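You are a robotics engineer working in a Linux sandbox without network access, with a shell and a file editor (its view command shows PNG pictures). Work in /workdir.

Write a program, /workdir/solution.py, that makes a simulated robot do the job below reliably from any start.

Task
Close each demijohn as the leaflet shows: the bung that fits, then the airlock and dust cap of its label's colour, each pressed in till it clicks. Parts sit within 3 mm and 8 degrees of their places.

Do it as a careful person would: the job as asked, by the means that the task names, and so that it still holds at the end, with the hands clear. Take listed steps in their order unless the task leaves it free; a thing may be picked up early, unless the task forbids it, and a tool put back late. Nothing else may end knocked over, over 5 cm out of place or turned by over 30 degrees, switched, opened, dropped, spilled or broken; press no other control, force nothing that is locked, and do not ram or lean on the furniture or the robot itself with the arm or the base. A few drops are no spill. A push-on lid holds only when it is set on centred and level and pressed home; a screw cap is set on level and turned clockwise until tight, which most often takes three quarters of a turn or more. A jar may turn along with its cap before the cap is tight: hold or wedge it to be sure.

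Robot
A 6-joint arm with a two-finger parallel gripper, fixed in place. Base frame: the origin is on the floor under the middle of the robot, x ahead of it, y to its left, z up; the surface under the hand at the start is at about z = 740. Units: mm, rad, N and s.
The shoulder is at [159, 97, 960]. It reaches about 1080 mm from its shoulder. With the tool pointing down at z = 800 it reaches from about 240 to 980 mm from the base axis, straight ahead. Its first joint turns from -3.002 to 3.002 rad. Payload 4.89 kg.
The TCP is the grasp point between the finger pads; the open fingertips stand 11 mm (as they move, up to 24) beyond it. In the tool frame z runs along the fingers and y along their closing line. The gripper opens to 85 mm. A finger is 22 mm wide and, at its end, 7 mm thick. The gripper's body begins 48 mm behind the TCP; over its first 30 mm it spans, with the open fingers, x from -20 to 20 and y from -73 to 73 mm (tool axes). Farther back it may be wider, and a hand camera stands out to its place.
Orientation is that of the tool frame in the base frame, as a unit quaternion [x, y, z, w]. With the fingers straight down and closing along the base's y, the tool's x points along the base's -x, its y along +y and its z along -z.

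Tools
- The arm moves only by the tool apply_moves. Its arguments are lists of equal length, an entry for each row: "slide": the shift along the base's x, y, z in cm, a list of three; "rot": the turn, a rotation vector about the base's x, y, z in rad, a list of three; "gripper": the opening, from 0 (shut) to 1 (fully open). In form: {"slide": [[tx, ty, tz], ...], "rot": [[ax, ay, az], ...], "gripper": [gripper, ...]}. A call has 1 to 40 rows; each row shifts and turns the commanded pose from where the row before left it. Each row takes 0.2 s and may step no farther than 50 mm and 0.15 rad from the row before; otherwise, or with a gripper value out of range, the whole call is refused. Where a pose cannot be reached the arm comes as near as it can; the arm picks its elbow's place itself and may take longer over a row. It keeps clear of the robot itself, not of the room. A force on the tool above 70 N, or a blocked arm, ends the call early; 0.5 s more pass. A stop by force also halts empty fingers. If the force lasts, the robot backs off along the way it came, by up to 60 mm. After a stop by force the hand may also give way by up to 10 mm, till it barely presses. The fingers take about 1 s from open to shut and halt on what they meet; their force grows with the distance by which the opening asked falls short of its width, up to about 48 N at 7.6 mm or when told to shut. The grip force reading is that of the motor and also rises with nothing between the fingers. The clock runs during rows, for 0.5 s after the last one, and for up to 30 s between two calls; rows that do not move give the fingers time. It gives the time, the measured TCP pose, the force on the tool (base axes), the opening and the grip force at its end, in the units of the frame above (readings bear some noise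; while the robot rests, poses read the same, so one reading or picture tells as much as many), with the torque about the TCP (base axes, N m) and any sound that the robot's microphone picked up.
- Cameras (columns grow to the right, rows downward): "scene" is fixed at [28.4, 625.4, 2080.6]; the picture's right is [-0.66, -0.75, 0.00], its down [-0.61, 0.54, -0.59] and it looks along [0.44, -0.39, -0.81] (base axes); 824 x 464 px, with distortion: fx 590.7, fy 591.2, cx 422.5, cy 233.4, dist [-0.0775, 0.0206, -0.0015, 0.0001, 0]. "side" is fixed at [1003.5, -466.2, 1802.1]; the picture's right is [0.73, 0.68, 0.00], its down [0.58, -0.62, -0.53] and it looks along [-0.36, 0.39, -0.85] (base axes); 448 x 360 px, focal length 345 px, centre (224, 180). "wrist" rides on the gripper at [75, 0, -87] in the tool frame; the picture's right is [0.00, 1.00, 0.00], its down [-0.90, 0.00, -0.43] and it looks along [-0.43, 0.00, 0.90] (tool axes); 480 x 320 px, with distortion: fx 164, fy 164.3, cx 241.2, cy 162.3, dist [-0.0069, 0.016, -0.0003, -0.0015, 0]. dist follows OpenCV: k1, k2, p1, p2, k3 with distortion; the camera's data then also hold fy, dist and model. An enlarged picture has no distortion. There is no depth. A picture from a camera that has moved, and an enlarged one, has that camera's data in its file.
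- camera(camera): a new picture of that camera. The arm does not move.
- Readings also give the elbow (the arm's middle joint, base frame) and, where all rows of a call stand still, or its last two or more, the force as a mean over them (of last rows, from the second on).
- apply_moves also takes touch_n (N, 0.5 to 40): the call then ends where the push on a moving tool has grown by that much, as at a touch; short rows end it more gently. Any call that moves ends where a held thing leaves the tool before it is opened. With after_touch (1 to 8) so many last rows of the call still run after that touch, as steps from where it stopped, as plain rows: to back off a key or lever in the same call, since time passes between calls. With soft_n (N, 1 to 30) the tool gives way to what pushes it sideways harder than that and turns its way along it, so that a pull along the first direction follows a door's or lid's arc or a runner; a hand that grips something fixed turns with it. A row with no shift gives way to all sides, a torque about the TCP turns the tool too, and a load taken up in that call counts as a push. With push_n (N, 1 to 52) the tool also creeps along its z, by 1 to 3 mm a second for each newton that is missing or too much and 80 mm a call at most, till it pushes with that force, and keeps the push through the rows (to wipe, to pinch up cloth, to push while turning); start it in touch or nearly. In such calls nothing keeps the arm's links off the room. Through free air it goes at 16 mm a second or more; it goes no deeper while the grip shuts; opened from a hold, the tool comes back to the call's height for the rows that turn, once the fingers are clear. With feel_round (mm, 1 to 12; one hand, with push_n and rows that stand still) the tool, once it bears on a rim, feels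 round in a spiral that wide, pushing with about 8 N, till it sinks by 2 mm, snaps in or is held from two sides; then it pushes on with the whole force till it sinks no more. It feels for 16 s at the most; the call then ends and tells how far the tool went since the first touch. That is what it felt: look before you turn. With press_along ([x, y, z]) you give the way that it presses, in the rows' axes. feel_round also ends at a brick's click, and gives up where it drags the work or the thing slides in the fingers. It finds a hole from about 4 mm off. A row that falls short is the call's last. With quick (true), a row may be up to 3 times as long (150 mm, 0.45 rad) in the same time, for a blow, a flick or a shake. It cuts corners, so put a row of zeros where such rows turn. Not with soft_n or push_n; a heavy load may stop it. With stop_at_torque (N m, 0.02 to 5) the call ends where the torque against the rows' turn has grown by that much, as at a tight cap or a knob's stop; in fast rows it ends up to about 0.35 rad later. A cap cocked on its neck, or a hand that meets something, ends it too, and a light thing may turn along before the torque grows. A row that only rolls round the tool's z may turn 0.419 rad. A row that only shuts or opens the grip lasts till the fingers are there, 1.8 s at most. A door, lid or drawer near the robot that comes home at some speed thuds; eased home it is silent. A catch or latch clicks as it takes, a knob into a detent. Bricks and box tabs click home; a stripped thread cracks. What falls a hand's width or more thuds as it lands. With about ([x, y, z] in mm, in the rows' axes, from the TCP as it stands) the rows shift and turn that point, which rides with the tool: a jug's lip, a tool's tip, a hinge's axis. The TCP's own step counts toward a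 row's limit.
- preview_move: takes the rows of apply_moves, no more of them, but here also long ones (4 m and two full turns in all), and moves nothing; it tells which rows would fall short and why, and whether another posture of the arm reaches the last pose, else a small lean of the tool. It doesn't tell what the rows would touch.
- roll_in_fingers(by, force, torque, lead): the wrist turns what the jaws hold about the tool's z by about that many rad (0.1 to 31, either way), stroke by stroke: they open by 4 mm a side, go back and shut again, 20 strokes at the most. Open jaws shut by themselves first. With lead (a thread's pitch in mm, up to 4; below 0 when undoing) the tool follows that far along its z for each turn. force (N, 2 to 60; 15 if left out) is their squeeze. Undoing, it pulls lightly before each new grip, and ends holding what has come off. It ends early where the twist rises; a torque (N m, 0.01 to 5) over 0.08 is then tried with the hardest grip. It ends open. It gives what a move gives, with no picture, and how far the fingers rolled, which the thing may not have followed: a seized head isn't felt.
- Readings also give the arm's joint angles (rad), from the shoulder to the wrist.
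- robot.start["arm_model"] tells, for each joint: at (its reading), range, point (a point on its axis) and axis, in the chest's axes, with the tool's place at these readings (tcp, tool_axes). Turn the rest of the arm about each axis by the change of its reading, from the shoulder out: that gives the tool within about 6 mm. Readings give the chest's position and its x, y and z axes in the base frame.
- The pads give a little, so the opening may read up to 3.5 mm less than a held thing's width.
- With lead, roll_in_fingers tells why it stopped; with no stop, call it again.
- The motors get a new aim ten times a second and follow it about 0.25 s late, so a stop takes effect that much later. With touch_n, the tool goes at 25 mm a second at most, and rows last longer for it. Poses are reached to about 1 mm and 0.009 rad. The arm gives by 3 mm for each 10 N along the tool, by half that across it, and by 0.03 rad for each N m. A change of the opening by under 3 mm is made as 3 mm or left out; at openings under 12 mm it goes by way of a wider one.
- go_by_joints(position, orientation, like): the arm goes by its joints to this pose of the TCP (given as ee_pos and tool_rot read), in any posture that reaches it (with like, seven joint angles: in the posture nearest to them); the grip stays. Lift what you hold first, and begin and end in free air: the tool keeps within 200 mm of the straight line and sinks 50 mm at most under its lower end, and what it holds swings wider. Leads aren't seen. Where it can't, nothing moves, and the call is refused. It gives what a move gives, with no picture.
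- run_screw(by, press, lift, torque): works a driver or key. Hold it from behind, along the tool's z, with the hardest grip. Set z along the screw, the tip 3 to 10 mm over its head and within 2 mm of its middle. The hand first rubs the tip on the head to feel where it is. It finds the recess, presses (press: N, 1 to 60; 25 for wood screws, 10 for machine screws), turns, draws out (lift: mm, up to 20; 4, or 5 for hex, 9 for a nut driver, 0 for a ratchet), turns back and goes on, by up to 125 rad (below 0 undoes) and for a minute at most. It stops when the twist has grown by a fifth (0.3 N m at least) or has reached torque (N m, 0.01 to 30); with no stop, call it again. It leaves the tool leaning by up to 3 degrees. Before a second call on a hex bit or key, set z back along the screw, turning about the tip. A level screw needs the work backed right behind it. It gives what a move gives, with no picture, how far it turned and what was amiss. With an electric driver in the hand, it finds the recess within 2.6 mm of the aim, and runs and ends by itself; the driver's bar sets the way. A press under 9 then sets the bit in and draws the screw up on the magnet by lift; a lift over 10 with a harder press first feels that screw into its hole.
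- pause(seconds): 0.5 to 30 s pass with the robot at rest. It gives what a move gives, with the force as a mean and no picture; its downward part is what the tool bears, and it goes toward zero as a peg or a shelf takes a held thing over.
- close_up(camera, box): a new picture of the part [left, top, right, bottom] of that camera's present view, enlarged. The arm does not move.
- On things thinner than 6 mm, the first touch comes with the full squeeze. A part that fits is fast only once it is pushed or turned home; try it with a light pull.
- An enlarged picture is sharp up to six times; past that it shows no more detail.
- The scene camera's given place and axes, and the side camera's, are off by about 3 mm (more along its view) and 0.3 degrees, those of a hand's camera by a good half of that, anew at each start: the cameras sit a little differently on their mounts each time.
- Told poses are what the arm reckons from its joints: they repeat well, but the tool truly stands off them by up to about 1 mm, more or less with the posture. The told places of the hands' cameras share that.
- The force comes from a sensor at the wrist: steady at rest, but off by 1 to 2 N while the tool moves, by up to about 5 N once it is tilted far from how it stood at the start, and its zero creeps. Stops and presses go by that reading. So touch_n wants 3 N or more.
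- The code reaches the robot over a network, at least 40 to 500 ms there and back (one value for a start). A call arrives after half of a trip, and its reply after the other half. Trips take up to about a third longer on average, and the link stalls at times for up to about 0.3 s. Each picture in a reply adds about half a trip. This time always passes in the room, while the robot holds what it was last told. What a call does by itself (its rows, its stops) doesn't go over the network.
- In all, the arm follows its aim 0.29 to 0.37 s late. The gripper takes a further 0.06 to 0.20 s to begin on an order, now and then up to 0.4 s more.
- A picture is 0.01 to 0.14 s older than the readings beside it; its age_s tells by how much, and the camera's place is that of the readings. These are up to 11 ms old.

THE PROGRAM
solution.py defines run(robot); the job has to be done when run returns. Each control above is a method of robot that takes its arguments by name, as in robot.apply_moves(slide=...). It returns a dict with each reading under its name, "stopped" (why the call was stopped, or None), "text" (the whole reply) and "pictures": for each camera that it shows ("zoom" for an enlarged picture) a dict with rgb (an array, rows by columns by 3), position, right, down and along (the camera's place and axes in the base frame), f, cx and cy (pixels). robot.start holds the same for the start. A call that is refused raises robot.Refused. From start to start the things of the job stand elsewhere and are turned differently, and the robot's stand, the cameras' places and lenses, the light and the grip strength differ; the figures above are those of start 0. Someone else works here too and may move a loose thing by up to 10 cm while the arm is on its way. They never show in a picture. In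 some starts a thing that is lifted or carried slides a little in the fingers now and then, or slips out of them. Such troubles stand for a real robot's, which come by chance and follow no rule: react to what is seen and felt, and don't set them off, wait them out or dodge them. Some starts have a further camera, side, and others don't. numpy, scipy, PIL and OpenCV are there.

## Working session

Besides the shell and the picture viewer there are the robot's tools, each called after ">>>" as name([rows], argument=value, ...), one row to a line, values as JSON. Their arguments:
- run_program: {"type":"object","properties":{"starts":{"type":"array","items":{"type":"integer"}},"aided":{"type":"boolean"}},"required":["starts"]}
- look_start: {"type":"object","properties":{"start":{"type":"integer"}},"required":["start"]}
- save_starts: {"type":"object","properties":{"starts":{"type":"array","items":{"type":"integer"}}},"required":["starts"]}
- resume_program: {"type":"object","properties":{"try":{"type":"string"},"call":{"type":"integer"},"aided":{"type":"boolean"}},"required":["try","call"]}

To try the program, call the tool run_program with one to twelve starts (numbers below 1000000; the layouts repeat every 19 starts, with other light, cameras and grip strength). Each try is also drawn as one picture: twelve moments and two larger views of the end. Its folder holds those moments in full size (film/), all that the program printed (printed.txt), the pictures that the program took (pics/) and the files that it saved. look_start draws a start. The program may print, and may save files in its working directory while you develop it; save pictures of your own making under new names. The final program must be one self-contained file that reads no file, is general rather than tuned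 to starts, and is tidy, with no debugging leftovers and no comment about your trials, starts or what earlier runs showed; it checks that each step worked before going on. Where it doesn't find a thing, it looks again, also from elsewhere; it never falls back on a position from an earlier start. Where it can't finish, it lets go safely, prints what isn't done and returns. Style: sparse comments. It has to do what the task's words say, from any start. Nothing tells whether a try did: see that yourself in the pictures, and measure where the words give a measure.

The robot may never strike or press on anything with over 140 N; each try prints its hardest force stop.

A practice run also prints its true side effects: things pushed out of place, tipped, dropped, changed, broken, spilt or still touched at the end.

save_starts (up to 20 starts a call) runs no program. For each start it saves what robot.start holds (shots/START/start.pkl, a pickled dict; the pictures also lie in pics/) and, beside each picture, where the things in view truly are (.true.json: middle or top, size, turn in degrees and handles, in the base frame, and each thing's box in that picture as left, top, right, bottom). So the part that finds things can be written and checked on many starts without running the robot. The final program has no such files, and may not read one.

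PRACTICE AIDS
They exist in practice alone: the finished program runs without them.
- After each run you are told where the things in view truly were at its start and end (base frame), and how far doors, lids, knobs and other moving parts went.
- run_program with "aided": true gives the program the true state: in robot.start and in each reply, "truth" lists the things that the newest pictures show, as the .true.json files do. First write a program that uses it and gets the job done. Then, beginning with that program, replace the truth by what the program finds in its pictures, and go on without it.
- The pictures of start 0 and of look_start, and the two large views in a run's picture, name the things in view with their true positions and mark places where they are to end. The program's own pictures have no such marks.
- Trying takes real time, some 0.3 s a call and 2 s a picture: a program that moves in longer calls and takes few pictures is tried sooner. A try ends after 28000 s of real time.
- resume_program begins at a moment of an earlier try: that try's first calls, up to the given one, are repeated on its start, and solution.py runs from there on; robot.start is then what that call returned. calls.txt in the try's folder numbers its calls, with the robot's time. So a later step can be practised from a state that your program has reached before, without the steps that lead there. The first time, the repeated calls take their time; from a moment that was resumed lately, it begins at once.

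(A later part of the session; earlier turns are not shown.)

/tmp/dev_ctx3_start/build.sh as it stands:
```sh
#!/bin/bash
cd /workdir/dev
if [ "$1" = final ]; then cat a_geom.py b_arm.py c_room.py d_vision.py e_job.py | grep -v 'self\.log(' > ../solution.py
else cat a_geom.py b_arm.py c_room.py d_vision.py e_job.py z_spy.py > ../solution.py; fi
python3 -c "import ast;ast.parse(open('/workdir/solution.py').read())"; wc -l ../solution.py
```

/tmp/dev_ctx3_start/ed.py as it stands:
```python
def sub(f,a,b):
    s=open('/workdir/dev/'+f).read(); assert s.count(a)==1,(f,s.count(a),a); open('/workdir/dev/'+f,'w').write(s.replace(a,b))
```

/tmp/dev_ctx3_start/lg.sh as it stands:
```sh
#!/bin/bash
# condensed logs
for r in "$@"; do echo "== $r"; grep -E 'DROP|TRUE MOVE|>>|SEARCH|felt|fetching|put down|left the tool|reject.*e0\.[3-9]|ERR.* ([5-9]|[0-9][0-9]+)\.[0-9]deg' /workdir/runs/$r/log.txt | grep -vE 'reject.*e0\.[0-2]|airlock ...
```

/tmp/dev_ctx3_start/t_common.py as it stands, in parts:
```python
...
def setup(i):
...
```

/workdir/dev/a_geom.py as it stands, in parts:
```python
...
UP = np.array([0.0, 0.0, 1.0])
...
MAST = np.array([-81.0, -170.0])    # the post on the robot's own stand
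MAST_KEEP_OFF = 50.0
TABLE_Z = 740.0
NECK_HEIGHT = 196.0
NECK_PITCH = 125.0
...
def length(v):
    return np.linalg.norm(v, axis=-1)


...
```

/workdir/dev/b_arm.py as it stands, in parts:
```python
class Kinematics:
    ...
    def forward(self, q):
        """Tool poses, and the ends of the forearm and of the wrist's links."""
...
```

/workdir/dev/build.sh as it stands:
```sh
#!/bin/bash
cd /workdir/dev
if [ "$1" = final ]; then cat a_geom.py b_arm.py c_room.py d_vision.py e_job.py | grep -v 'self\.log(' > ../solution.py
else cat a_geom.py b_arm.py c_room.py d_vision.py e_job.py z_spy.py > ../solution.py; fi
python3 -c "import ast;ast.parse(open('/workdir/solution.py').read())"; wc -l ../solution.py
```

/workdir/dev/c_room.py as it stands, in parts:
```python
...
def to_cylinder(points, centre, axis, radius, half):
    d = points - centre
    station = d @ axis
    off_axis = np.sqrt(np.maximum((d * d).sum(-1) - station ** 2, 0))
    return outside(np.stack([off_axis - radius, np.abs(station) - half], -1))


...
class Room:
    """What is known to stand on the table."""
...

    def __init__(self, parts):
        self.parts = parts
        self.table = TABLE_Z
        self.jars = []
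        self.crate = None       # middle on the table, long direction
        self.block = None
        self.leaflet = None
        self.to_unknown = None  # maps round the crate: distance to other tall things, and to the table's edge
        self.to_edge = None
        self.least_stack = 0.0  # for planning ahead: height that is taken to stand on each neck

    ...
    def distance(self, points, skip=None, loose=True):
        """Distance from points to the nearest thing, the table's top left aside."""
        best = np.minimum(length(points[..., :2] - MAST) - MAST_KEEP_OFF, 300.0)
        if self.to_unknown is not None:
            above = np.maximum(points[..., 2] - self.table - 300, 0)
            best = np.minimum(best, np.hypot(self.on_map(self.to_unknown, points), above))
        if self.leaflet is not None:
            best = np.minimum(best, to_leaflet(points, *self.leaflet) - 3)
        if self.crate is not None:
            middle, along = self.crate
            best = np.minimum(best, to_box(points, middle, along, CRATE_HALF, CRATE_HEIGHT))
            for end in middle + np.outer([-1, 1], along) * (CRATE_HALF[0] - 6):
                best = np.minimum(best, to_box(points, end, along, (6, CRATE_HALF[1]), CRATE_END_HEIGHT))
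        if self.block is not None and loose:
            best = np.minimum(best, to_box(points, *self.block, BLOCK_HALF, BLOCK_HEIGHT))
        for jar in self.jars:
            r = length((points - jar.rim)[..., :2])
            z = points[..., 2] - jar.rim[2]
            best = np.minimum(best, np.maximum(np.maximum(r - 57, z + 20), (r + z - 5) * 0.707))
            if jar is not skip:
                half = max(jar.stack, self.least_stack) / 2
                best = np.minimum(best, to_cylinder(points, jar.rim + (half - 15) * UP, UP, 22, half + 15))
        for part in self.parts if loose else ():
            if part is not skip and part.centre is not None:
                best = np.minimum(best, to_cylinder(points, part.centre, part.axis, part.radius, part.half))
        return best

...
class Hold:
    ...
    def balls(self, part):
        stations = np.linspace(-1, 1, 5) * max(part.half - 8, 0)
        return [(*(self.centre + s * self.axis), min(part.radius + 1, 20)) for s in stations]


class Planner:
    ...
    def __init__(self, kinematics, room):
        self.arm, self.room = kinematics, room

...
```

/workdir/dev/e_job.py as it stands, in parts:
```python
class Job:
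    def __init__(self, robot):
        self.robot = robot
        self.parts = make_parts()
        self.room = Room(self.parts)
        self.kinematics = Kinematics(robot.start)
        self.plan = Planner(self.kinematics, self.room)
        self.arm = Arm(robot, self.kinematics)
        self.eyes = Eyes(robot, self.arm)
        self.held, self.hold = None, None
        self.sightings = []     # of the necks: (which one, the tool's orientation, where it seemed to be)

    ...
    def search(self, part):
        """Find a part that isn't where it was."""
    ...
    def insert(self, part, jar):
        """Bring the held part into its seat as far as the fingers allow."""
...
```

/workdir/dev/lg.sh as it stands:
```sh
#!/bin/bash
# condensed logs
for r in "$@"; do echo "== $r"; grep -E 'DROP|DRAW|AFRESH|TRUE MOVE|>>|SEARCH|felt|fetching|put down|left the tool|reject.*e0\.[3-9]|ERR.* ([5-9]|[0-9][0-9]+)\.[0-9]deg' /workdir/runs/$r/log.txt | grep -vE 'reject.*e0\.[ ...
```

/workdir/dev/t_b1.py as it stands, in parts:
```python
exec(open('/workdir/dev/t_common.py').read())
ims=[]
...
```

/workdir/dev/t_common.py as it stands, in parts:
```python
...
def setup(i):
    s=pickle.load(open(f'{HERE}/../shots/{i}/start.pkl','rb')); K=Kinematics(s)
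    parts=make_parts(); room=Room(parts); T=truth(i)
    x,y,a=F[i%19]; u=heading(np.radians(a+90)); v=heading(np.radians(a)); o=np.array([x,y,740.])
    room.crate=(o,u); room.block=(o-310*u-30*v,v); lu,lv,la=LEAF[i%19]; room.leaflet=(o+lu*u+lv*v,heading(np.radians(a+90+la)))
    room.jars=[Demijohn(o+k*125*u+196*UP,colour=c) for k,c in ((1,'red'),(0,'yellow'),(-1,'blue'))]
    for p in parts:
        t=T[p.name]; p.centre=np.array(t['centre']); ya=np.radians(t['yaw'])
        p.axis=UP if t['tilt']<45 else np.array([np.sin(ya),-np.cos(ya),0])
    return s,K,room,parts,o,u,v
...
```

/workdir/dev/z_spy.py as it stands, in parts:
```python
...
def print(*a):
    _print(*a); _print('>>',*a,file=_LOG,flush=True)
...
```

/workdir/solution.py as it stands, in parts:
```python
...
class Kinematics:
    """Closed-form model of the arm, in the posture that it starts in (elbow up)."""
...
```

```bash
cd /workdir/dev && grep -h "robot's body\|meet" ../runs/*/texts.txt | sed -E 's/.*joint angles: (\[[^]]*\]).*(row [0-9]+: .*)/\1 \2/' | cut -c1-160 | sort | uniq | head -40; cat > t_self.py <<'EOF'
from t_common import *
import re,glob,ast
s,K,room,parts,o,u,v=setup(5)
def info(q):
    q=np.delete(q,2); mid,rad=K.balls(q,32); p,R,links=K.forward(q)
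    d=length((mid-K.base)[:,:2])-rad; d[30:45]=999; i=np.argmin(d)
    dm=length(mid[:,:2]-MAST)-rad; j=np.argmin(dm)
    return d[i],i,mid[i,2],dm[j],j,mid[j,2]
ok=[];
for f in sorted(glob.glob('../runs/0[12]*/texts.txt')):
    for l in open(f):
        m=re.search(r'joint angles: (\[[^]]*\])',l)
        if not m: continue
        q=np.array(ast.literal_eval(m[1])); r=info(q)
        if 'would meet' in l: print(f[8:22],q,np.round(r,0))
        elif r[0]<130: ok.append((r,f[8:22],q))
ok.sort(key=lambda x:x[0][0])
for r,f,q in ok[:12]: print('ok',f,q,np.round(r,0))
EOF
python3 t_self.py
```

```text
[-0.609, -1.051, 0.0, 2.505, 1.536, 1.379, 1.196] row 17: the arm would meet the robot's body; short by 7.0 mm and 0.0 rad)
[-0.618, -1.056, 0.0, 2.494, 1.513, 1.381, 1.129] row 21: the arm would meet the robot's body; short by 6.0 mm and 0.017 rad)
[-0.627, -1.058, 0.0, 2.508, 1.531, 1.379, 1.21] row 19: the arm would meet the robot's body; short by 6.0 mm and 0.017 rad)
[-0.826, -1.079, 0.0, 2.41, 1.386, 1.393, 1.412] row 21: the arm would meet the robot's body; short by 22.0 mm and 0.035 rad)
[-1.108, 0.838, 0.0, 2.592, 4.445, 0.534, -0.436] row 28: the arm would meet the robot's body; short by 12.0 mm and 0.017 rad)
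[-1.738, -0.155, 0.0, 1.459, 1.306, 1.571, -1.74] row 4: the arm would meet the robot's body; short by 11.0 mm and 0.0 rad)
[0.103, 0.873, 0.0, 2.719, 4.616, 1.358, -0.124] row 38: the arm would meet the robot's body; short by 4.0 mm and 0.0 rad)
[0.407, 0.543, 0.0, 2.796, 4.554, 1.457, -0.042] row 1: the arm would meet the robot's body; short by 3.0 mm and 0.0 rad)
015_start0/tex [-0.62 -1.06  0.    2.49  1.51  1.38  1.13] [ -39.   49. 1218.  158.   53. 1221.]
015_start0/tex [-0.83 -1.08  0.    2.41  1.39  1.39  1.41] [ -43.   50. 1252.  155.   53. 1254.]
015_start0/tex [-0.61 -1.05  0.    2.5   1.54  1.38  1.2 ] [ -40.   49. 1214.  159.   53. 1217.]
015_start0/tex [-0.63 -1.06  0.    2.51  1.53  1.38  1.21] [ -39.   49. 1213.  158.   53. 1216.]
024_start2/tex [-1.11  0.84  0.    2.59  4.45  0.53 -0.44] [146.  52. 840. 170.  53. 869.]
025_start213/t [ 0.41  0.54  0.    2.8   4.55  1.46 -0.04] [ 87.  52. 910. 300.  53. 940.]
025_start213/t [ 0.1   0.87  0.    2.72  4.62  1.36 -0.12] [ 92.  52. 853. 291.  52. 853.]
025_start223/t [-1.74 -0.15  0.    1.46  1.31  1.57 -1.74] [ 162.   45. 1456.   68.   44. 1451.]
ok 013_start14/te [-1.1  -0.82  0.    2.36  1.73  1.5  -2.44] [ -41.   46. 1261.  138.   53. 1264.]
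ok 024_start12/te [ 0.15 -0.68  0.    2.5   1.99  1.43  1.91] [ -36.   45. 1218.  104.   35. 1267.]
ok 024_start12/te [ 0.15 -0.68  0.    2.51  1.99  1.44  1.91] [ -36.   45. 1218.  104.   35. 1267.]
ok 015_start0/tex [-0.4  -0.68  0.    2.38  1.86  1.43  1.94] [ -32.   45. 1254.  169.   41. 1264.]
ok 015_start0/tex [-0.4  -0.68  0.    2.38  1.86  1.44  1.94] [ -31.   45. 1255.  169.   41. 1264.]
ok 015_start0/tex [-0.39 -0.68  0.    2.38  1.86  1.44  1.94] [ -30.   45. 1255.  168.   41. 1265.]
ok 024_start12/te [ 0.03 -0.66  0.    2.48  1.98  1.42  1.3 ] [ -30.   45. 1224.  123.   36. 1268.]
ok 015_start0/tex [-0.4  -0.68  0.    2.37  1.86  1.44  1.94] [ -30.   45. 1255.  169.   41. 1265.]
ok 015_start0/tex [-0.39 -0.68  0.    2.38  1.87  1.44  1.94] [ -29.   45. 1254.  168.   41. 1265.]
ok 015_start0/tex [-0.4  -0.68  0.    2.37  1.86  1.44  1.94] [ -29.   45. 1255.  169.   41. 1265.]
ok 015_start0/tex [-0.39 -0.67  0.    2.37  1.86  1.44  1.95] [ -28.   45. 1256.  168.   40. 1269.]
ok 024_start16/te [-1.03 -0.66  0.    2.37  1.89  1.45  2.28] [ -24.   45. 1255.  151.   53. 1240.]
```

```bash
cd /workdir/dev && cat > t_self2.py <<'EOF'
from t_common import *
import re,glob,ast
s,K,room,parts,o,u,v=setup(5)
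rows=[]
for f in sorted(glob.glob('../runs/02[0-35]*/texts.txt')):
    for l in open(f):
        m=re.search(r'joint angles: (\[[^]]*\])',l)
        if not m: continue
        q=np.delete(np.array(ast.literal_eval(m[1])),2); mid,rad=K.balls(q,32)
        rows.append(((to_cylinder(mid,K.base-500*UP,UP,100,500)-rad).min(),f[8:20],l[:4],'would meet' in l,q))
rows.sort(key=lambda r:r[0]); print(len(rows),np.percentile([r[0] for r in rows],[0.1,1,5,50]))
for r in rows[:25]: print(r)
EOF
python3 t_self2.py; cat t_route.py; cat t_plan3.py
```

```text
10628 [ 57.36 111.   168.5  312.8 ]
(np.float64(-12.976187303985768), '025_start213', '234 ', True, array([ 0.41,  0.54,  2.8 ,  4.55,  1.46, -0.04]))
(np.float64(-12.976187303985768), '025_start213', '235 ', False, array([ 0.41,  0.54,  2.8 ,  4.55,  1.46, -0.04]))
(np.float64(-9.253424664922136), '025_start213', '233 ', False, array([ 0.38,  0.54,  2.79,  4.54,  1.43, -0.06]))
(np.float64(-7.8591315164596836), '025_start213', '297 ', True, array([ 0.1 ,  0.87,  2.72,  4.62,  1.36, -0.12]))
(np.float64(16.074619654609393), '025_start213', '194 ', False, array([ 0.1 ,  0.65,  2.71,  4.39,  1.36, -0.12]))
(np.float64(29.306075648073886), '025_start213', '308 ', False, array([-0.68,  0.3 ,  2.71,  3.57,  1.26,  2.43]))
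(np.float64(38.06538655910521), '025_start213', '213 ', False, array([ 0.37,  0.66,  2.65,  4.28,  1.3 , -0.25]))
(np.float64(38.33468048247826), '021_start156', '173 ', False, array([ 0.37,  0.67,  2.65,  4.3 ,  1.3 , -0.24]))
(np.float64(38.55963228464745), '021_start156', '191 ', False, array([ 0.48,  0.51,  2.68,  4.41,  1.53, -0.02]))
(np.float64(53.44728853454819), '021_start149', '201 ', False, array([-0.04,  0.28,  2.65,  3.98,  1.53, -0.02]))
(np.float64(57.36156924801311), '025_start213', '318 ', False, array([0.17, 0.28, 2.64, 3.94, 1.44, 0.03]))
(np.float64(57.36156924801311), '025_start213', '319 ', False, array([0.17, 0.28, 2.64, 3.94, 1.44, 0.03]))
(np.float64(57.361569248013254), '025_start213', '317 ', False, array([0.17, 0.28, 2.64, 3.94, 1.44, 0.03]))
(np.float64(72.24175659190777), '023_start209', '170 ', False, array([-0.38,  0.4 ,  2.6 ,  4.04,  1.4 , -0.14]))
(np.float64(76.62191413078976), '025_start222', '288 ', False, array([-1.04, -0.14,  2.63,  2.67,  1.46,  2.81]))
(np.float64(78.76800867177039), '021_start136', '169 ', False, array([-0.34,  0.18,  2.59,  3.98,  1.41, -0.06]))
(np.float64(79.07877262251193), '025_start212', '166 ', False, array([-0.33,  0.2 ,  2.59,  4.01,  1.42, -0.05]))
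(np.float64(79.08356588348559), '023_start203', '125 ', False, array([-0.53,  0.6 ,  2.57,  3.88,  1.45,  2.81]))
(np.float64(81.46319758099253), '020_start12/', '254 ', False, array([-0.07,  0.21,  2.58,  2.79,  1.56, -0.07]))
(np.float64(81.53502247545808), '020_start12/', '255 ', False, array([-0.07,  0.21,  2.58,  2.79,  1.56, -0.07]))
(np.float64(82.5279903048139), '025_start213', '172 ', False, array([ 0.54,  0.44,  2.57,  3.45,  1.11, -0.74]))
(np.float64(82.5279903048139), '025_start213', '173 ', False, array([ 0.54,  0.44,  2.57,  3.45,  1.11, -0.74]))
(np.float64(84.65670409622089), '021_start149', '166 ', False, array([-0.58,  0.31,  2.57,  3.9 ,  1.37, -0.12]))
(np.float64(84.70925504926561), '021_start149', '167 ', False, array([-0.58,  0.3 ,  2.57,  3.9 ,  1.37, -0.12]))
(np.float64(84.70925504926561), '021_start149', '168 ', False, array([-0.58,  0.3 ,  2.57,  3.9 ,  1.37, -0.12]))
from t_common import *
exec(open('e_job.py').read())
tot=[];t0=time.time()
for i in range(int(sys.argv[1]),19,2):
    s,K,room,parts,o,u,v=setup(i); P=Planner(K,room)
    room.chart([View(p) for p in s['pictures'].values()]); room.to_unknown=None
    J=Job.__new__(Job); J.plan=P; J.room=room
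    jar_of=dict(zip([p for p in parts if p.kind=='bung'],room.jars)); jar_of.update({p:j for p in parts for j in room.jars if p.colour==j.colour})
    for kind in STACK_HEIGHTS:
        for p in sorted([p for p in parts if p.kind==kind],key=lambda p:-np.linalg.norm(jar_of[p].rim-K.base)):
            jar=jar_of[p]; g=P.grasps(p); d=J.direct_grasp(p,jar,g) if g else (np.inf,); c0=p.centre; p.centre=None
            if np.isfinite(d[0]):
                _,gp,gR,hold=d; start=K.inverse(gp-40*gR[:,2],gR)[0]
                _,pp,pR=P.puts(hold,J.seat(p,jar),UP,jar,start,True); goal=K.inverse(pp+(p.sinks+26)*UP+P.look_offset(pR),pR)[0]
                t1=time.time(); r=P.route(start,goal,hold.width,hold.balls(p),p); dt=time.time()-t1
                X=K.forward(np.vstack([np.linspace(a,b,20) for a,b in zip(r,r[1:])]))[0]; ds=np.linalg.norm(np.diff(X,axis=0),axis=1)
                hi=ds[X[1:,2]>900].sum(); oc=ds[room.over_crate(X[1:])].sum(); bh=ds[((X[1:]-o)@room.back>95)&(np.abs((X[1:]-o)@u)<300)&(X[1:,2]>880)].sum()
                tot.append((P.effort(r,True),ds.sum(),hi,oc,bh,dt))
                if len(sys.argv)>2: print(i,p.name,'uv %.0f %.0f'%((c0-o)@u,(c0-o)@v),'jar u %.0f'%((jar.rim-o)@u),len(r),np.round(tot[-1]))
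            jar.fitted.append(p)
print(len(tot),'effort, length, high, over crate, behind high, secs',np.mean(tot,0),'%.0fs'%(time.time()-t0))
from t_common import *
for i in range(19):
    s,K,room,parts,o,u,v=setup(i); P=Planner(K,room); out=[]; t0=time.time()
    for p in parts:
        res=[]
        for st in (0,{'bung':14,'airlock':64,'cap':69}[p.kind]):
            room.least_stack=st
            g=P.grasps(p)
            if g:
                q,cl,mg=P.rate(g[0][1][None],g[0][2][None],-np.array([0,25,55])[None,:,None]*g[0][2][None,None,:,2],g[0][3].gap,p)
            res.append((round(g[0][0],1),round(cl[0]),round(mg[0],2),round(np.degrees(np.arccos(-g[0][2][2,2])))) if g else None)
        if res[1] is None or res[1][0]>1.6: out.append(f"{p.name} uv=({(p.centre-o)@u:.0f},{(p.centre-o)@v:.0f}) r={np.linalg.norm((p.centre-K.base)[:2]):.0f} {[tuple(map(float,r)) if r else None for r in res]}")
    print(i,f'{time.time()-t0:.1f}s',*out,sep='\n    ')
```

```bash
cd /workdir/dev && cat > /tmp/p5.py <<'EOF'
import sys,re; sys.path.insert(0,'/workdir/dev')
from ed import sub
sub('a_geom.py','''MAST_KEEP_OFF = 50.0
''','''MAST_KEEP_OFF = 50.0
COLUMN_KEEP_OFF = 100.0             # round the arm's first axis, below the shoulder
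''')
sub('c_room.py','''    def __init__(self, parts):
        self.parts = parts
''','''    def __init__(self, parts, base):
        self.parts, self.base = parts, base
''')
sub('c_room.py','''        best = np.minimum(length(points[..., :2] - MAST) - MAST_KEEP_OFF, 300.0)
''','''        best = np.minimum(length(points[..., :2] - MAST) - MAST_KEEP_OFF, 300.0)
        best = np.minimum(best, to_cylinder(points, self.base * [1, 1, 0], UP, COLUMN_KEEP_OFF, self.base[2]))
''')
sub('e_job.py','''        self.room = Room(self.parts)
        self.kinematics = Kinematics(robot.start)
''','''        self.kinematics = Kinematics(robot.start)
        self.room = Room(self.parts, self.kinematics.base)
''')
sub('t_common.py','Room(parts)','Room(parts,K.base)')
EOF
python3 /tmp/p5.py; (python3 t_route.py 0 & python3 t_route.py 1; wait); ./build.sh; grep -n "DROPS=" ../solution.py
```

```text
76 effort, length, high, over crate, behind high, secs [3576.83  685.47  411.53  135.11   20.55    0.49] 57s
86 effort, length, high, over crate, behind high, secs [3395.1   625.91  370.21  128.     28.17    0.42] 61s
1741 ../solution.py
1735:JOBS=[]; MISS=0.0; DROPS=0
```

>>> run_program(starts=[224,225,226,227,228,229,230,231,232,233,234,235])

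```text
start 224: the program ran to its end; ended at 733 s after 281 calls; force stops 0; side effects: none; picture: runs/029_start224/film.png
truly, at the start (base frame, mm): rubber bung middle [939.0, -159.0, 755.0], turned 32.0 degrees; cork bung middle [916.0, -319.0, 755.0], turned -85.0 degrees; silicone bung middle [558.0, -282.0, 755.0], turned -77.0 degrees; red airlock middle [469.0, -371.0, 756.0], turned -32.0 degrees; yellow airlock middle [676.0, -686.0, 756.0], turned -55.0 degrees; blue airlock middle [675.0, -576.0, 756.0], turned 170.0 degrees; red dust cap middle [723.0, -45.0, 747.0], turned -75.0 degrees; yellow dust cap middle [955.0, -271.0, 747.0], turned -140.0 degrees; blue dust cap middle [946.0, -82.0, 747.0], turned -45.0 degrees
truly, at the end (base frame, mm): rubber bung middle [757.0, -297.0, 936.0], turned 56.0 degrees; cork bung middle [668.0, -385.0, 936.0], turned -152.0 degrees; silicone bung middle [580.0, -474.0, 936.0], turned -60.0 degrees; red airlock middle [757.0, -297.0, 966.0], turned 60.0 degrees; yellow airlock middle [668.0, -385.0, 966.0], turned 42.0 degrees; blue airlock middle [580.0, -474.0, 966.0], turned 23.0 degrees; red dust cap middle [757.0, -297.0, 999.0], turned -85.0 degrees; yellow dust cap middle [668.0, -385.0, 999.0], turned 141.0 degrees; blue dust cap middle [580.0, -474.0, 999.0], turned -84.0 degrees; demijohn carrier middle [668.0, -385.0, 838.0], turned -135.0 degrees
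all three demijohns are closed
calls 281 pics 55 cpu 83

start 225: the program ran to its end; ended at 626 s after 267 calls; force stops 0; side effects: none; picture: runs/029_start225/film.png
truly, at the start (base frame, mm): rubber bung middle [646.0, 450.0, 755.0], turned -18.0 degrees; cork bung middle [827.0, -33.0, 755.0], turned 13.0 degrees; silicone bung middle [563.0, -1.0, 755.0], turned 138.0 degrees; red airlock middle [517.0, -167.0, 756.0], turned 19.0 degrees; yellow airlock middle [509.0, -271.0, 756.0], turned -115.0 degrees; blue airlock middle [629.0, -382.0, 756.0], turned 56.0 degrees; red dust cap middle [580.0, 124.0, 747.0], turned 145.0 degrees; yellow dust cap middle [863.0, 112.0, 747.0], turned 13.0 degrees; blue dust cap middle [485.0, 277.0, 747.0], turned -102.0 degrees
truly, at the end (base frame, mm): rubber bung middle [695.0, 125.0, 936.0], turned -40.0 degrees; cork bung middle [695.0, 0.0, 936.0], turned 45.0 degrees; silicone bung middle [695.0, -125.0, 936.0], turned 137.0 degrees; red airlock middle [695.0, 125.0, 966.0], turned 90.0 degrees; yellow airlock middle [695.0, 0.0, 966.0], turned 81.0 degrees; blue airlock middle [695.0, -125.0, 966.0], turned 70.0 degrees; red dust cap middle [695.0, 125.0, 999.0], turned 145.0 degrees; yellow dust cap middle [695.0, 0.0, 999.0], turned 53.0 degrees; blue dust cap middle [695.0, -125.0, 999.0], turned -152.0 degrees; demijohn carrier middle [695.0, 0.0, 838.0], turned -90.0 degrees
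all three demijohns are closed
calls 267 pics 55 cpu 89

start 226: the program ran to its end; ended at 901 s after 352 calls; force stops 0; side effects: none; picture: runs/029_start226/film.png
truly, at the start (base frame, mm): rubber bung middle [618.0, 3.0, 755.0], turned 42.0 degrees; cork bung middle [783.0, 306.0, 755.0], turned -82.0 degrees; silicone bung middle [624.0, 78.0, 755.0], turned 97.0 degrees; red airlock middle [931.0, -55.0, 756.0], turned -140.0 degrees; yellow airlock middle [675.0, -171.0, 756.0], turned 43.0 degrees; blue airlock middle [653.0, -83.0, 756.0], turned 0.0 degrees; red dust cap middle [647.0, 226.0, 747.0], turned -21.0 degrees; yellow dust cap middle [813.0, 400.0, 747.0], turned 98.0 degrees; blue dust cap middle [912.0, 75.0, 747.0], turned 162.0 degrees
truly, at the end (base frame, mm): rubber bung middle [795.0, 175.0, 936.0], turned 96.0 degrees; cork bung middle [795.0, 50.0, 936.0], turned -40.0 degrees; silicone bung middle [795.0, -75.0, 936.0], turned 18.0 degrees; red airlock middle [795.0, 175.0, 966.0], turned -126.0 degrees; yellow airlock middle [795.0, 50.0, 966.0], turned 92.0 degrees; blue airlock middle [795.0, -75.0, 966.0], turned 64.0 degrees; red dust cap middle [795.0, 175.0, 999.0], turned 7.0 degrees; yellow dust cap middle [795.0, 50.0, 999.0], turned 46.0 degrees; blue dust cap middle [795.0, -75.0, 999.0], turned -19.0 degrees; demijohn carrier middle [795.0, 50.0, 838.0], turned -90.0 degrees
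red airlock: the move was stopped (stopped in row 31: the held thing left the tool; the commanded pose is now the measured one)
blue dust cap: the move was stopped (stopped in row 22: the held thing left the tool; the commanded pose is now the measured one)
all three demijohns are closed
calls 352 pics 77 cpu 127

start 227: the program ran to its end; ended at 688 s after 280 calls; force stops 0; side effects: none; picture: runs/029_start227/film.png
truly, at the start (base frame, mm): rubber bung middle [94.0, 681.0, 755.0], turned -120.0 degrees; cork bung middle [197.0, 806.0, 755.0], turned 121.0 degrees; silicone bung middle [315.0, 491.0, 755.0], turned -169.0 degrees; red airlock middle [416.0, 388.0, 756.0], turned 112.0 degrees; yellow airlock middle [732.0, 548.0, 756.0], turned -13.0 degrees; blue airlock middle [642.0, 648.0, 756.0], turned -14.0 degrees; red dust cap middle [237.0, 502.0, 747.0], turned -66.0 degrees; yellow dust cap middle [181.0, 636.0, 747.0], turned -105.0 degrees; blue dust cap middle [296.0, 844.0, 747.0], turned 110.0 degrees
truly, at the end (base frame, mm): rubber bung middle [368.0, 686.0, 936.0], turned -141.0 degrees; cork bung middle [456.0, 597.0, 936.0], turned 86.0 degrees; silicone bung middle [545.0, 509.0, 936.0], turned -150.0 degrees; red airlock middle [368.0, 686.0, 966.0], turned 150.0 degrees; yellow airlock middle [456.0, 597.0, 966.0], turned 145.0 degrees; blue airlock middle [545.0, 509.0, 966.0], turned 110.0 degrees; red dust cap middle [368.0, 686.0, 999.0], turned -66.0 degrees; yellow dust cap middle [456.0, 597.0, 999.0], turned -125.0 degrees; blue dust cap middle [545.0, 509.0, 999.0], turned 71.0 degrees; demijohn carrier middle [456.0, 597.0, 838.0], turned -45.0 degrees
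all three demijohns are closed
calls 280 pics 55 cpu 84

start 228: the program ran to its end; ended at 654 s after 277 calls; force stops 0; side effects: none; picture: runs/029_start228/film.png
truly, at the start (base frame, mm): rubber bung middle [576.0, 13.0, 755.0], turned 133.0 degrees; cork bung middle [806.0, 86.0, 755.0], turned 73.0 degrees; silicone bung middle [570.0, 106.0, 755.0], turned -140.0 degrees; red airlock middle [931.0, -111.0, 756.0], turned -22.0 degrees; yellow airlock middle [474.0, -381.0, 756.0], turned -116.0 degrees; blue airlock middle [508.0, -219.0, 756.0], turned -57.0 degrees; red dust cap middle [734.0, 215.0, 747.0], turned -22.0 degrees; yellow dust cap middle [505.0, 224.0, 747.0], turned -173.0 degrees; blue dust cap middle [765.0, 300.0, 747.0], turned -113.0 degrees; demijohn carrier middle [695.0, -50.0, 838.0], turned -90.0 degrees
truly, at the end (base frame, mm): rubber bung middle [694.0, 75.0, 936.0], turned 124.0 degrees; cork bung middle [695.0, -50.0, 936.0], turned 82.0 degrees; silicone bung middle [695.0, -175.0, 936.0], turned -172.0 degrees; red airlock middle [694.0, 75.0, 966.0], turned -3.0 degrees; yellow airlock middle [695.0, -50.0, 966.0], turned 80.0 degrees; blue airlock middle [695.0, -175.0, 966.0], turned 57.0 degrees; red dust cap middle [694.0, 75.0, 999.0], turned -4.0 degrees; yellow dust cap middle [695.0, -50.0, 999.0], turned 158.0 degrees; blue dust cap middle [695.0, -175.0, 999.0], turned 159.0 degrees; demijohn carrier middle [695.0, -50.0, 838.0], turned -90.0 degrees
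red airlock: the move was stopped (stopped in row 13: the held thing left the tool; the commanded pose is now the measured one)
all three demijohns are closed
calls 277 pics 56 cpu 92

start 229: the program ran to its end; ended at 655 s after 265 calls; force stops 0; side effects: none; picture: runs/029_start229/film.png
truly, at the start (base frame, mm): rubber bung middle [516.0, 341.0, 755.0], turned 110.0 degrees; cork bung middle [529.0, 196.0, 755.0], turned -169.0 degrees; silicone bung middle [675.0, 366.0, 755.0], turned 9.0 degrees; red airlock middle [879.0, -19.0, 756.0], turned -70.0 degrees; yellow airlock middle [920.0, -147.0, 756.0], turned 166.0 degrees; blue airlock middle [535.0, -42.0, 756.0], turned 167.0 degrees; red dust cap middle [612.0, 352.0, 747.0], turned 180.0 degrees; yellow dust cap middle [742.0, 466.0, 747.0], turned -163.0 degrees; blue dust cap middle [584.0, 87.0, 747.0], turned 111.0 degrees
truly, at the end (base frame, mm): rubber bung middle [745.0, 225.0, 936.0], turned 100.0 degrees; cork bung middle [745.0, 100.0, 936.0], turned 179.0 degrees; silicone bung middle [745.0, -25.0, 936.0], turned -47.0 degrees; red airlock middle [745.0, 225.0, 966.0], turned 86.0 degrees; yellow airlock middle [745.0, 100.0, 966.0], turned 90.0 degrees; blue airlock middle [745.0, -25.0, 966.0], turned 82.0 degrees; red dust cap middle [745.0, 225.0, 999.0], turned -170.0 degrees; yellow dust cap middle [745.0, 100.0, 999.0], turned 117.0 degrees; blue dust cap middle [745.0, -25.0, 999.0], turned 101.0 degrees; demijohn carrier middle [745.0, 100.0, 838.0], turned -90.0 degrees
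all three demijohns are closed
calls 265 pics 51 cpu 74

start 230: the program ran to its end; ended at 662 s after 259 calls; force stops 0; side effects: none; picture: runs/029_start230/film.png
truly, at the start (base frame, mm): rubber bung middle [625.0, 501.0, 755.0], turned 24.0 degrees; cork bung middle [819.0, 88.0, 755.0], turned -78.0 degrees; silicone bung middle [529.0, 280.0, 755.0], turned -51.0 degrees; red airlock middle [559.0, -35.0, 756.0], turned 6.0 degrees; yellow airlock middle [497.0, -224.0, 756.0], turned 12.0 degrees; blue airlock middle [525.0, 71.0, 756.0], turned -43.0 degrees; red dust cap middle [711.0, 547.0, 747.0], turned 96.0 degrees; yellow dust cap middle [810.0, 221.0, 747.0], turned 102.0 degrees; blue dust cap middle [521.0, 187.0, 747.0], turned 80.0 degrees; demijohn carrier middle [695.0, 100.0, 838.0], turned -90.0 degrees
truly, at the end (base frame, mm): rubber bung middle [695.0, 225.0, 936.0], turned 7.0 degrees; cork bung middle [695.0, 100.0, 936.0], turned -51.0 degrees; silicone bung middle [695.0, -25.0, 936.0], turned -82.0 degrees; red airlock middle [695.0, 225.0, 966.0], turned 91.0 degrees; yellow airlock middle [695.0, 100.0, 966.0], turned 90.0 degrees; blue airlock middle [695.0, -25.0, 966.0], turned 80.0 degrees; red dust cap middle [695.0, 225.0, 999.0], turned 75.0 degrees; yellow dust cap middle [695.0, 100.0, 999.0], turned 62.0 degrees; blue dust cap middle [695.0, -25.0, 999.0], turned 50.0 degrees; demijohn carrier middle [695.0, 100.0, 838.0], turned -90.0 degrees
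all three demijohns are closed
calls 259 pics 50 cpu 71

start 231: the program ran to its end; ended at 624 s after 278 calls; force stops 0; side effects: none; picture: runs/029_start231/film.png
truly, at the start (base frame, mm): rubber bung middle [663.0, 319.0, 755.0], turned -75.0 degrees; cork bung middle [558.0, 337.0, 755.0], turned -177.0 degrees; silicone bung middle [591.0, 126.0, 755.0], turned -101.0 degrees; red airlock middle [878.0, -173.0, 756.0], turned -166.0 degrees; yellow airlock middle [733.0, -408.0, 756.0], turned -178.0 degrees; blue airlock middle [462.0, -308.0, 756.0], turned 86.0 degrees; red dust cap middle [516.0, 171.0, 747.0], turned 75.0 degrees; yellow dust cap middle [711.0, 450.0, 747.0], turned -21.0 degrees; blue dust cap middle [792.0, 283.0, 747.0], turned -41.0 degrees; airlock block middle [638.0, -293.0, 752.0], turned -94.0 degrees
truly, at the end (base frame, mm): rubber bung middle [695.0, 125.0, 936.0], turned -100.0 degrees; cork bung middle [695.0, 0.0, 936.0], turned 171.0 degrees; silicone bung middle [695.0, -125.0, 936.0], turned -126.0 degrees; red airlock middle [695.0, 125.0, 966.0], turned 86.0 degrees; yellow airlock middle [695.0, 0.0, 966.0], turned 104.0 degrees; blue airlock middle [695.0, -125.0, 966.0], turned -149.0 degrees; red dust cap middle [695.0, 125.0, 999.0], turned 74.0 degrees; yellow dust cap middle [695.0, 0.0, 999.0], turned -51.0 degrees; blue dust cap middle [695.0, -125.0, 999.0], turned -154.0 degrees; demijohn carrier middle [695.0, 0.0, 838.0], turned -90.0 degrees
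yellow airlock: the move was stopped (stopped in row 40: the held thing left the tool; the commanded pose is now the measured one)
all three demijohns are closed
calls 278 pics 57 cpu 90

start 232: the program ran to its end; ended at 824 s after 352 calls; force stops 0; side effects: none; picture: runs/029_start232/film.png
truly, at the start (base frame, mm): rubber bung middle [348.0, 369.0, 755.0], turned 53.0 degrees; cork bung middle [327.0, 768.0, 755.0], turned -49.0 degrees; silicone bung middle [571.0, 528.0, 755.0], turned -45.0 degrees; red airlock middle [540.0, 115.0, 756.0], turned -55.0 degrees; yellow airlock middle [711.0, 414.0, 756.0], turned 25.0 degrees; blue airlock middle [450.0, 296.0, 756.0], turned -160.0 degrees; red dust cap middle [268.0, 312.0, 747.0], turned 176.0 degrees; yellow dust cap middle [295.0, 640.0, 747.0], turned -92.0 degrees; blue dust cap middle [155.0, 752.0, 747.0], turned 104.0 degrees; demijohn carrier middle [492.0, 421.0, 838.0], turned -45.0 degrees
truly, at the end (base frame, mm): rubber bung middle [403.0, 509.0, 936.0], turned 52.0 degrees; cork bung middle [492.0, 421.0, 936.0], turned -78.0 degrees; silicone bung middle [580.0, 332.0, 936.0], turned -33.0 degrees; red airlock middle [403.0, 509.0, 966.0], turned -41.0 degrees; yellow airlock middle [492.0, 421.0, 966.0], turned 133.0 degrees; blue airlock middle [580.0, 332.0, 966.0], turned 109.0 degrees; red dust cap middle [403.0, 509.0, 999.0], turned 176.0 degrees; yellow dust cap middle [492.0, 421.0, 999.0], turned -115.0 degrees; blue dust cap middle [580.0, 332.0, 999.0], turned 55.0 degrees; demijohn carrier middle [492.0, 421.0, 838.0], turned -45.0 degrees
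red airlock: the move was stopped (stopped in row 16: the held thing left the tool; the commanded pose is now the measured one)
yellow dust cap: the move was stopped (stopped in row 5: the held thing left the tool; the commanded pose is now the measured one)
all three demijohns are closed
calls 352 pics 74 cpu 106

start 233: the program ran to its end; ended at 739 s after 311 calls; force stops 0; side effects: none; picture: runs/029_start233/film.png
truly, at the start (base frame, mm): rubber bung middle [428.0, -225.0, 755.0], turned -8.0 degrees; cork bung middle [652.0, -353.0, 755.0], turned 84.0 degrees; silicone bung middle [236.0, -479.0, 755.0], turned 53.0 degrees; red airlock middle [112.0, -659.0, 756.0], turned -93.0 degrees; yellow airlock middle [509.0, -752.0, 756.0], turned -85.0 degrees; blue airlock middle [177.0, -585.0, 756.0], turned 74.0 degrees; red dust cap middle [761.0, -498.0, 747.0], turned 104.0 degrees; yellow dust cap middle [450.0, -444.0, 747.0], turned 128.0 degrees; blue dust cap middle [600.0, -632.0, 747.0], turned -81.0 degrees
truly, at the end (base frame, mm): rubber bung middle [474.0, -580.0, 936.0], turned -42.0 degrees; cork bung middle [386.0, -668.0, 936.0], turned 53.0 degrees; silicone bung middle [297.0, -757.0, 936.0], turned 64.0 degrees; red airlock middle [474.0, -580.0, 966.0], turned 19.0 degrees; yellow airlock middle [386.0, -668.0, 966.0], turned 20.0 degrees; blue airlock middle [297.0, -757.0, 966.0], turned 23.0 degrees; red dust cap middle [474.0, -580.0, 999.0], turned 74.0 degrees; yellow dust cap middle [386.0, -668.0, 999.0], turned 148.0 degrees; blue dust cap middle [297.0, -757.0, 999.0], turned -53.0 degrees; demijohn carrier middle [386.0, -668.0, 838.0], turned -135.0 degrees
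blue airlock: the move was stopped (stopped in row 4: the held thing left the tool; the commanded pose is now the measured one)
all three demijohns are closed
calls 311 pics 60 cpu 88

start 234: the program ran to its end; ended at 709 s after 303 calls; force stops 0; side effects: none; picture: runs/029_start234/film.png
truly, at the start (base frame, mm): rubber bung middle [607.0, -6.0, 755.0], turned 43.0 degrees; cork bung middle [799.0, 344.0, 755.0], turned -161.0 degrees; silicone bung middle [820.0, 271.0, 755.0], turned 64.0 degrees; red airlock middle [932.0, -205.0, 756.0], turned -38.0 degrees; yellow airlock middle [563.0, -97.0, 756.0], turned 174.0 degrees; blue airlock middle [949.0, -348.0, 756.0], turned 90.0 degrees; red dust cap middle [620.0, 77.0, 747.0], turned -90.0 degrees; yellow dust cap middle [921.0, 34.0, 747.0], turned 11.0 degrees; blue dust cap middle [604.0, 278.0, 747.0], turned 144.0 degrees
truly, at the end (base frame, mm): rubber bung middle [795.0, 125.0, 936.0], turned 5.0 degrees; cork bung middle [795.0, 0.0, 936.0], turned 171.0 degrees; silicone bung middle [795.0, -125.0, 936.0], turned 16.0 degrees; red airlock middle [795.0, 125.0, 966.0], turned 89.0 degrees; yellow airlock middle [795.0, 0.0, 966.0], turned -157.0 degrees; blue airlock middle [795.0, -125.0, 966.0], turned 147.0 degrees; red dust cap middle [795.0, 125.0, 999.0], turned -80.0 degrees; yellow dust cap middle [795.0, 0.0, 999.0], turned 83.0 degrees; blue dust cap middle [795.0, -125.0, 999.0], turned 118.0 degrees; demijohn carrier middle [795.0, 0.0, 838.0], turned -90.0 degrees
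yellow airlock: the move was stopped (stopped in row 12: the held thing left the tool; the commanded pose is now the measured one)
all three demijohns are closed
calls 303 pics 58 cpu 82

start 235: the program ran to its end; ended at 613 s after 274 calls; force stops 0; side effects: none; picture: runs/029_start235/film.png
truly, at the start (base frame, mm): rubber bung middle [534.0, 395.0, 755.0], turned 134.0 degrees; cork bung middle [642.0, 151.0, 755.0], turned 129.0 degrees; silicone bung middle [651.0, 72.0, 755.0], turned -55.0 degrees; red airlock middle [608.0, -322.0, 756.0], turned -94.0 degrees; yellow airlock middle [646.0, -235.0, 756.0], turned 74.0 degrees; blue airlock middle [798.0, -419.0, 756.0], turned 92.0 degrees; red dust cap middle [634.0, 262.0, 747.0], turned -5.0 degrees; yellow dust cap middle [736.0, 338.0, 747.0], turned 86.0 degrees; blue dust cap middle [872.0, 236.0, 747.0], turned -4.0 degrees
truly, at the end (base frame, mm): rubber bung middle [795.0, 125.0, 936.0], turned 106.0 degrees; cork bung middle [795.0, 0.0, 936.0], turned 97.0 degrees; silicone bung middle [795.0, -125.0, 936.0], turned -46.0 degrees; red airlock middle [795.0, 125.0, 966.0], turned 91.0 degrees; yellow airlock middle [795.0, 0.0, 966.0], turned 81.0 degrees; blue airlock middle [795.0, -125.0, 966.0], turned 70.0 degrees; red dust cap middle [795.0, 125.0, 999.0], turned -15.0 degrees; yellow dust cap middle [795.0, 0.0, 999.0], turned 56.0 degrees; blue dust cap middle [795.0, -125.0, 999.0], turned 46.0 degrees; demijohn carrier middle [795.0, 0.0, 838.0], turned -90.0 degrees
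all three demijohns are closed
calls 274 pics 56 cpu 90
```

```bash
cd /workdir && for d in runs/025_* runs/029_*; do echo -n "$(basename $d) clicks=$(grep -cE 'HEARD [^N]*(snap|click)' $d/log.txt) "; grep -E 'pressed' $d/log.txt | grep -c False; done; grep -h "HEARD" runs/029_*/log.txt | sed -E 's/.*HEARD (.*) STOP.*/\1/' | sort | uniq -c; W=150 dev/lg.sh 029_start226 029_start232 | grep -v reject; dev/build.sh final; python3 dev/lint.py; grep -n "log(\|print(\|open(\|pickle" solution.py
```

```text
025_start212 clicks=9 0
025_start213 clicks=9 0
025_start214 clicks=8 0
025_start215 clicks=9 0
025_start216 clicks=9 0
025_start217 clicks=9 0
025_start218 clicks=9 0
025_start219 clicks=9 0
025_start220 clicks=9 0
025_start221 clicks=9 0
025_start222 clicks=9 0
025_start223 clicks=9 0
029_start224 clicks=9 0
029_start225 clicks=9 0
029_start226 clicks=9 0
029_start227 clicks=9 0
029_start228 clicks=9 0
029_start229 clicks=9 0
029_start230 clicks=9 0
029_start231 clicks=9 0
029_start232 clicks=9 0
029_start233 clicks=9 0
029_start234 clicks=9 0
029_start235 clicks=9 0
     20 None
    108 snap
      5 thud
== 029_start226
[47 p30 t152.7] fetching red airlock
[54 p31 t172.2] put down red airlock
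[60 p32 t189.1] fetching blue dust cap
[68 p33 t212.7] put down blue dust cap
[106 p38 t304.6] SEARCH silicone bung [623.8  76.1 755.5]
[174 p47 t475.9] HEARD thud STOP stopped in row 31: the held thing left the tool; the commanded pose is now the measured one gap 0.0 at [665.8, 157.4,
>> red airlock: the move was stopped (stopped in row 31: the held thing left the tool; the commanded pose is now the measured one)
[175 p47 t477.4] SEARCH red airlock [665.7 157.2 945.6]
[270 p62 t712.7] HEARD thud STOP stopped in row 22: the held thing left the tool; the commanded pose is now the measured one gap 31.9 at [671.6, -91.8
>> blue dust cap: the move was stopped (stopped in row 22: the held thing left the tool; the commanded pose is now the measured one)
[271 p62 t714.2] SEARCH blue dust cap [ 671.6  -91.7 1017.5]
[286 p68 t742.5] put down blue dust cap
>> all three demijohns are closed
>> calls 352 pics 77 cpu 127
== 029_start232
[109 p36 t272.7] felt 6.9 [-0.1  0.3  7.2] [-0.2 -0.9 -6.9]
[117 p38 t290.5] felt 6.6 [-0.5  0.2  7.5] [-0.7 -0.5 -6.6]
[128 p40 t313.9] felt 6.6 [-1.9 -0.7  7.8] [-0.3  0.6 -6.6]
[137 p42 t333.1] felt 6.7 [-0.6  0.2  7.5] [-0.4 -0.4 -6.7]
[138 p42 t334.6] put down cork bung
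[159 p46 t381.3] felt 11.4 [-1.9 -1.4  6.8] [ -0.2   0.3 -11.4]
[178 p47 t420.1] put down blue airlock
[214 p52 t515.9] HEARD thud STOP stopped in row 16: the held thing left the tool; the commanded pose is now the measured one gap 0.0 at [316.0, 426.3,
>> red airlock: the move was stopped (stopped in row 16: the held thing left the tool; the commanded pose is now the measured one)
[215 p52 t517.3] SEARCH red airlock [ 316.5  426.4 1036.6]
[317 p67 t750.5] HEARD None STOP stopped in row 5: the held thing left the tool; the commanded pose is now the measured one gap 31.8 at [285.7, 628.1,
>> yellow dust cap: the move was stopped (stopped in row 5: the held thing left the tool; the commanded pose is now the measured one)
[318 p67 t751.8] SEARCH yellow dust cap [285.8 628.1 805.8]
>> all three demijohns are closed
>> calls 352 pics 74 cpu 106
1647 ../solution.py
unused []
708:            smooth **= np.clip(np.log(1 - WOOD_SATURATION) / np.log(1.001 - np.median(wood)), 0.9, 1.8)
1119:                    print(f"looking again: {why}")
1592:                print(f"{part.name}: {why}")
1645:            print(f"stopped: {why}")
1647:    print("not done: " + ", ".join(left) if left else "all three demijohns are closed")
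```

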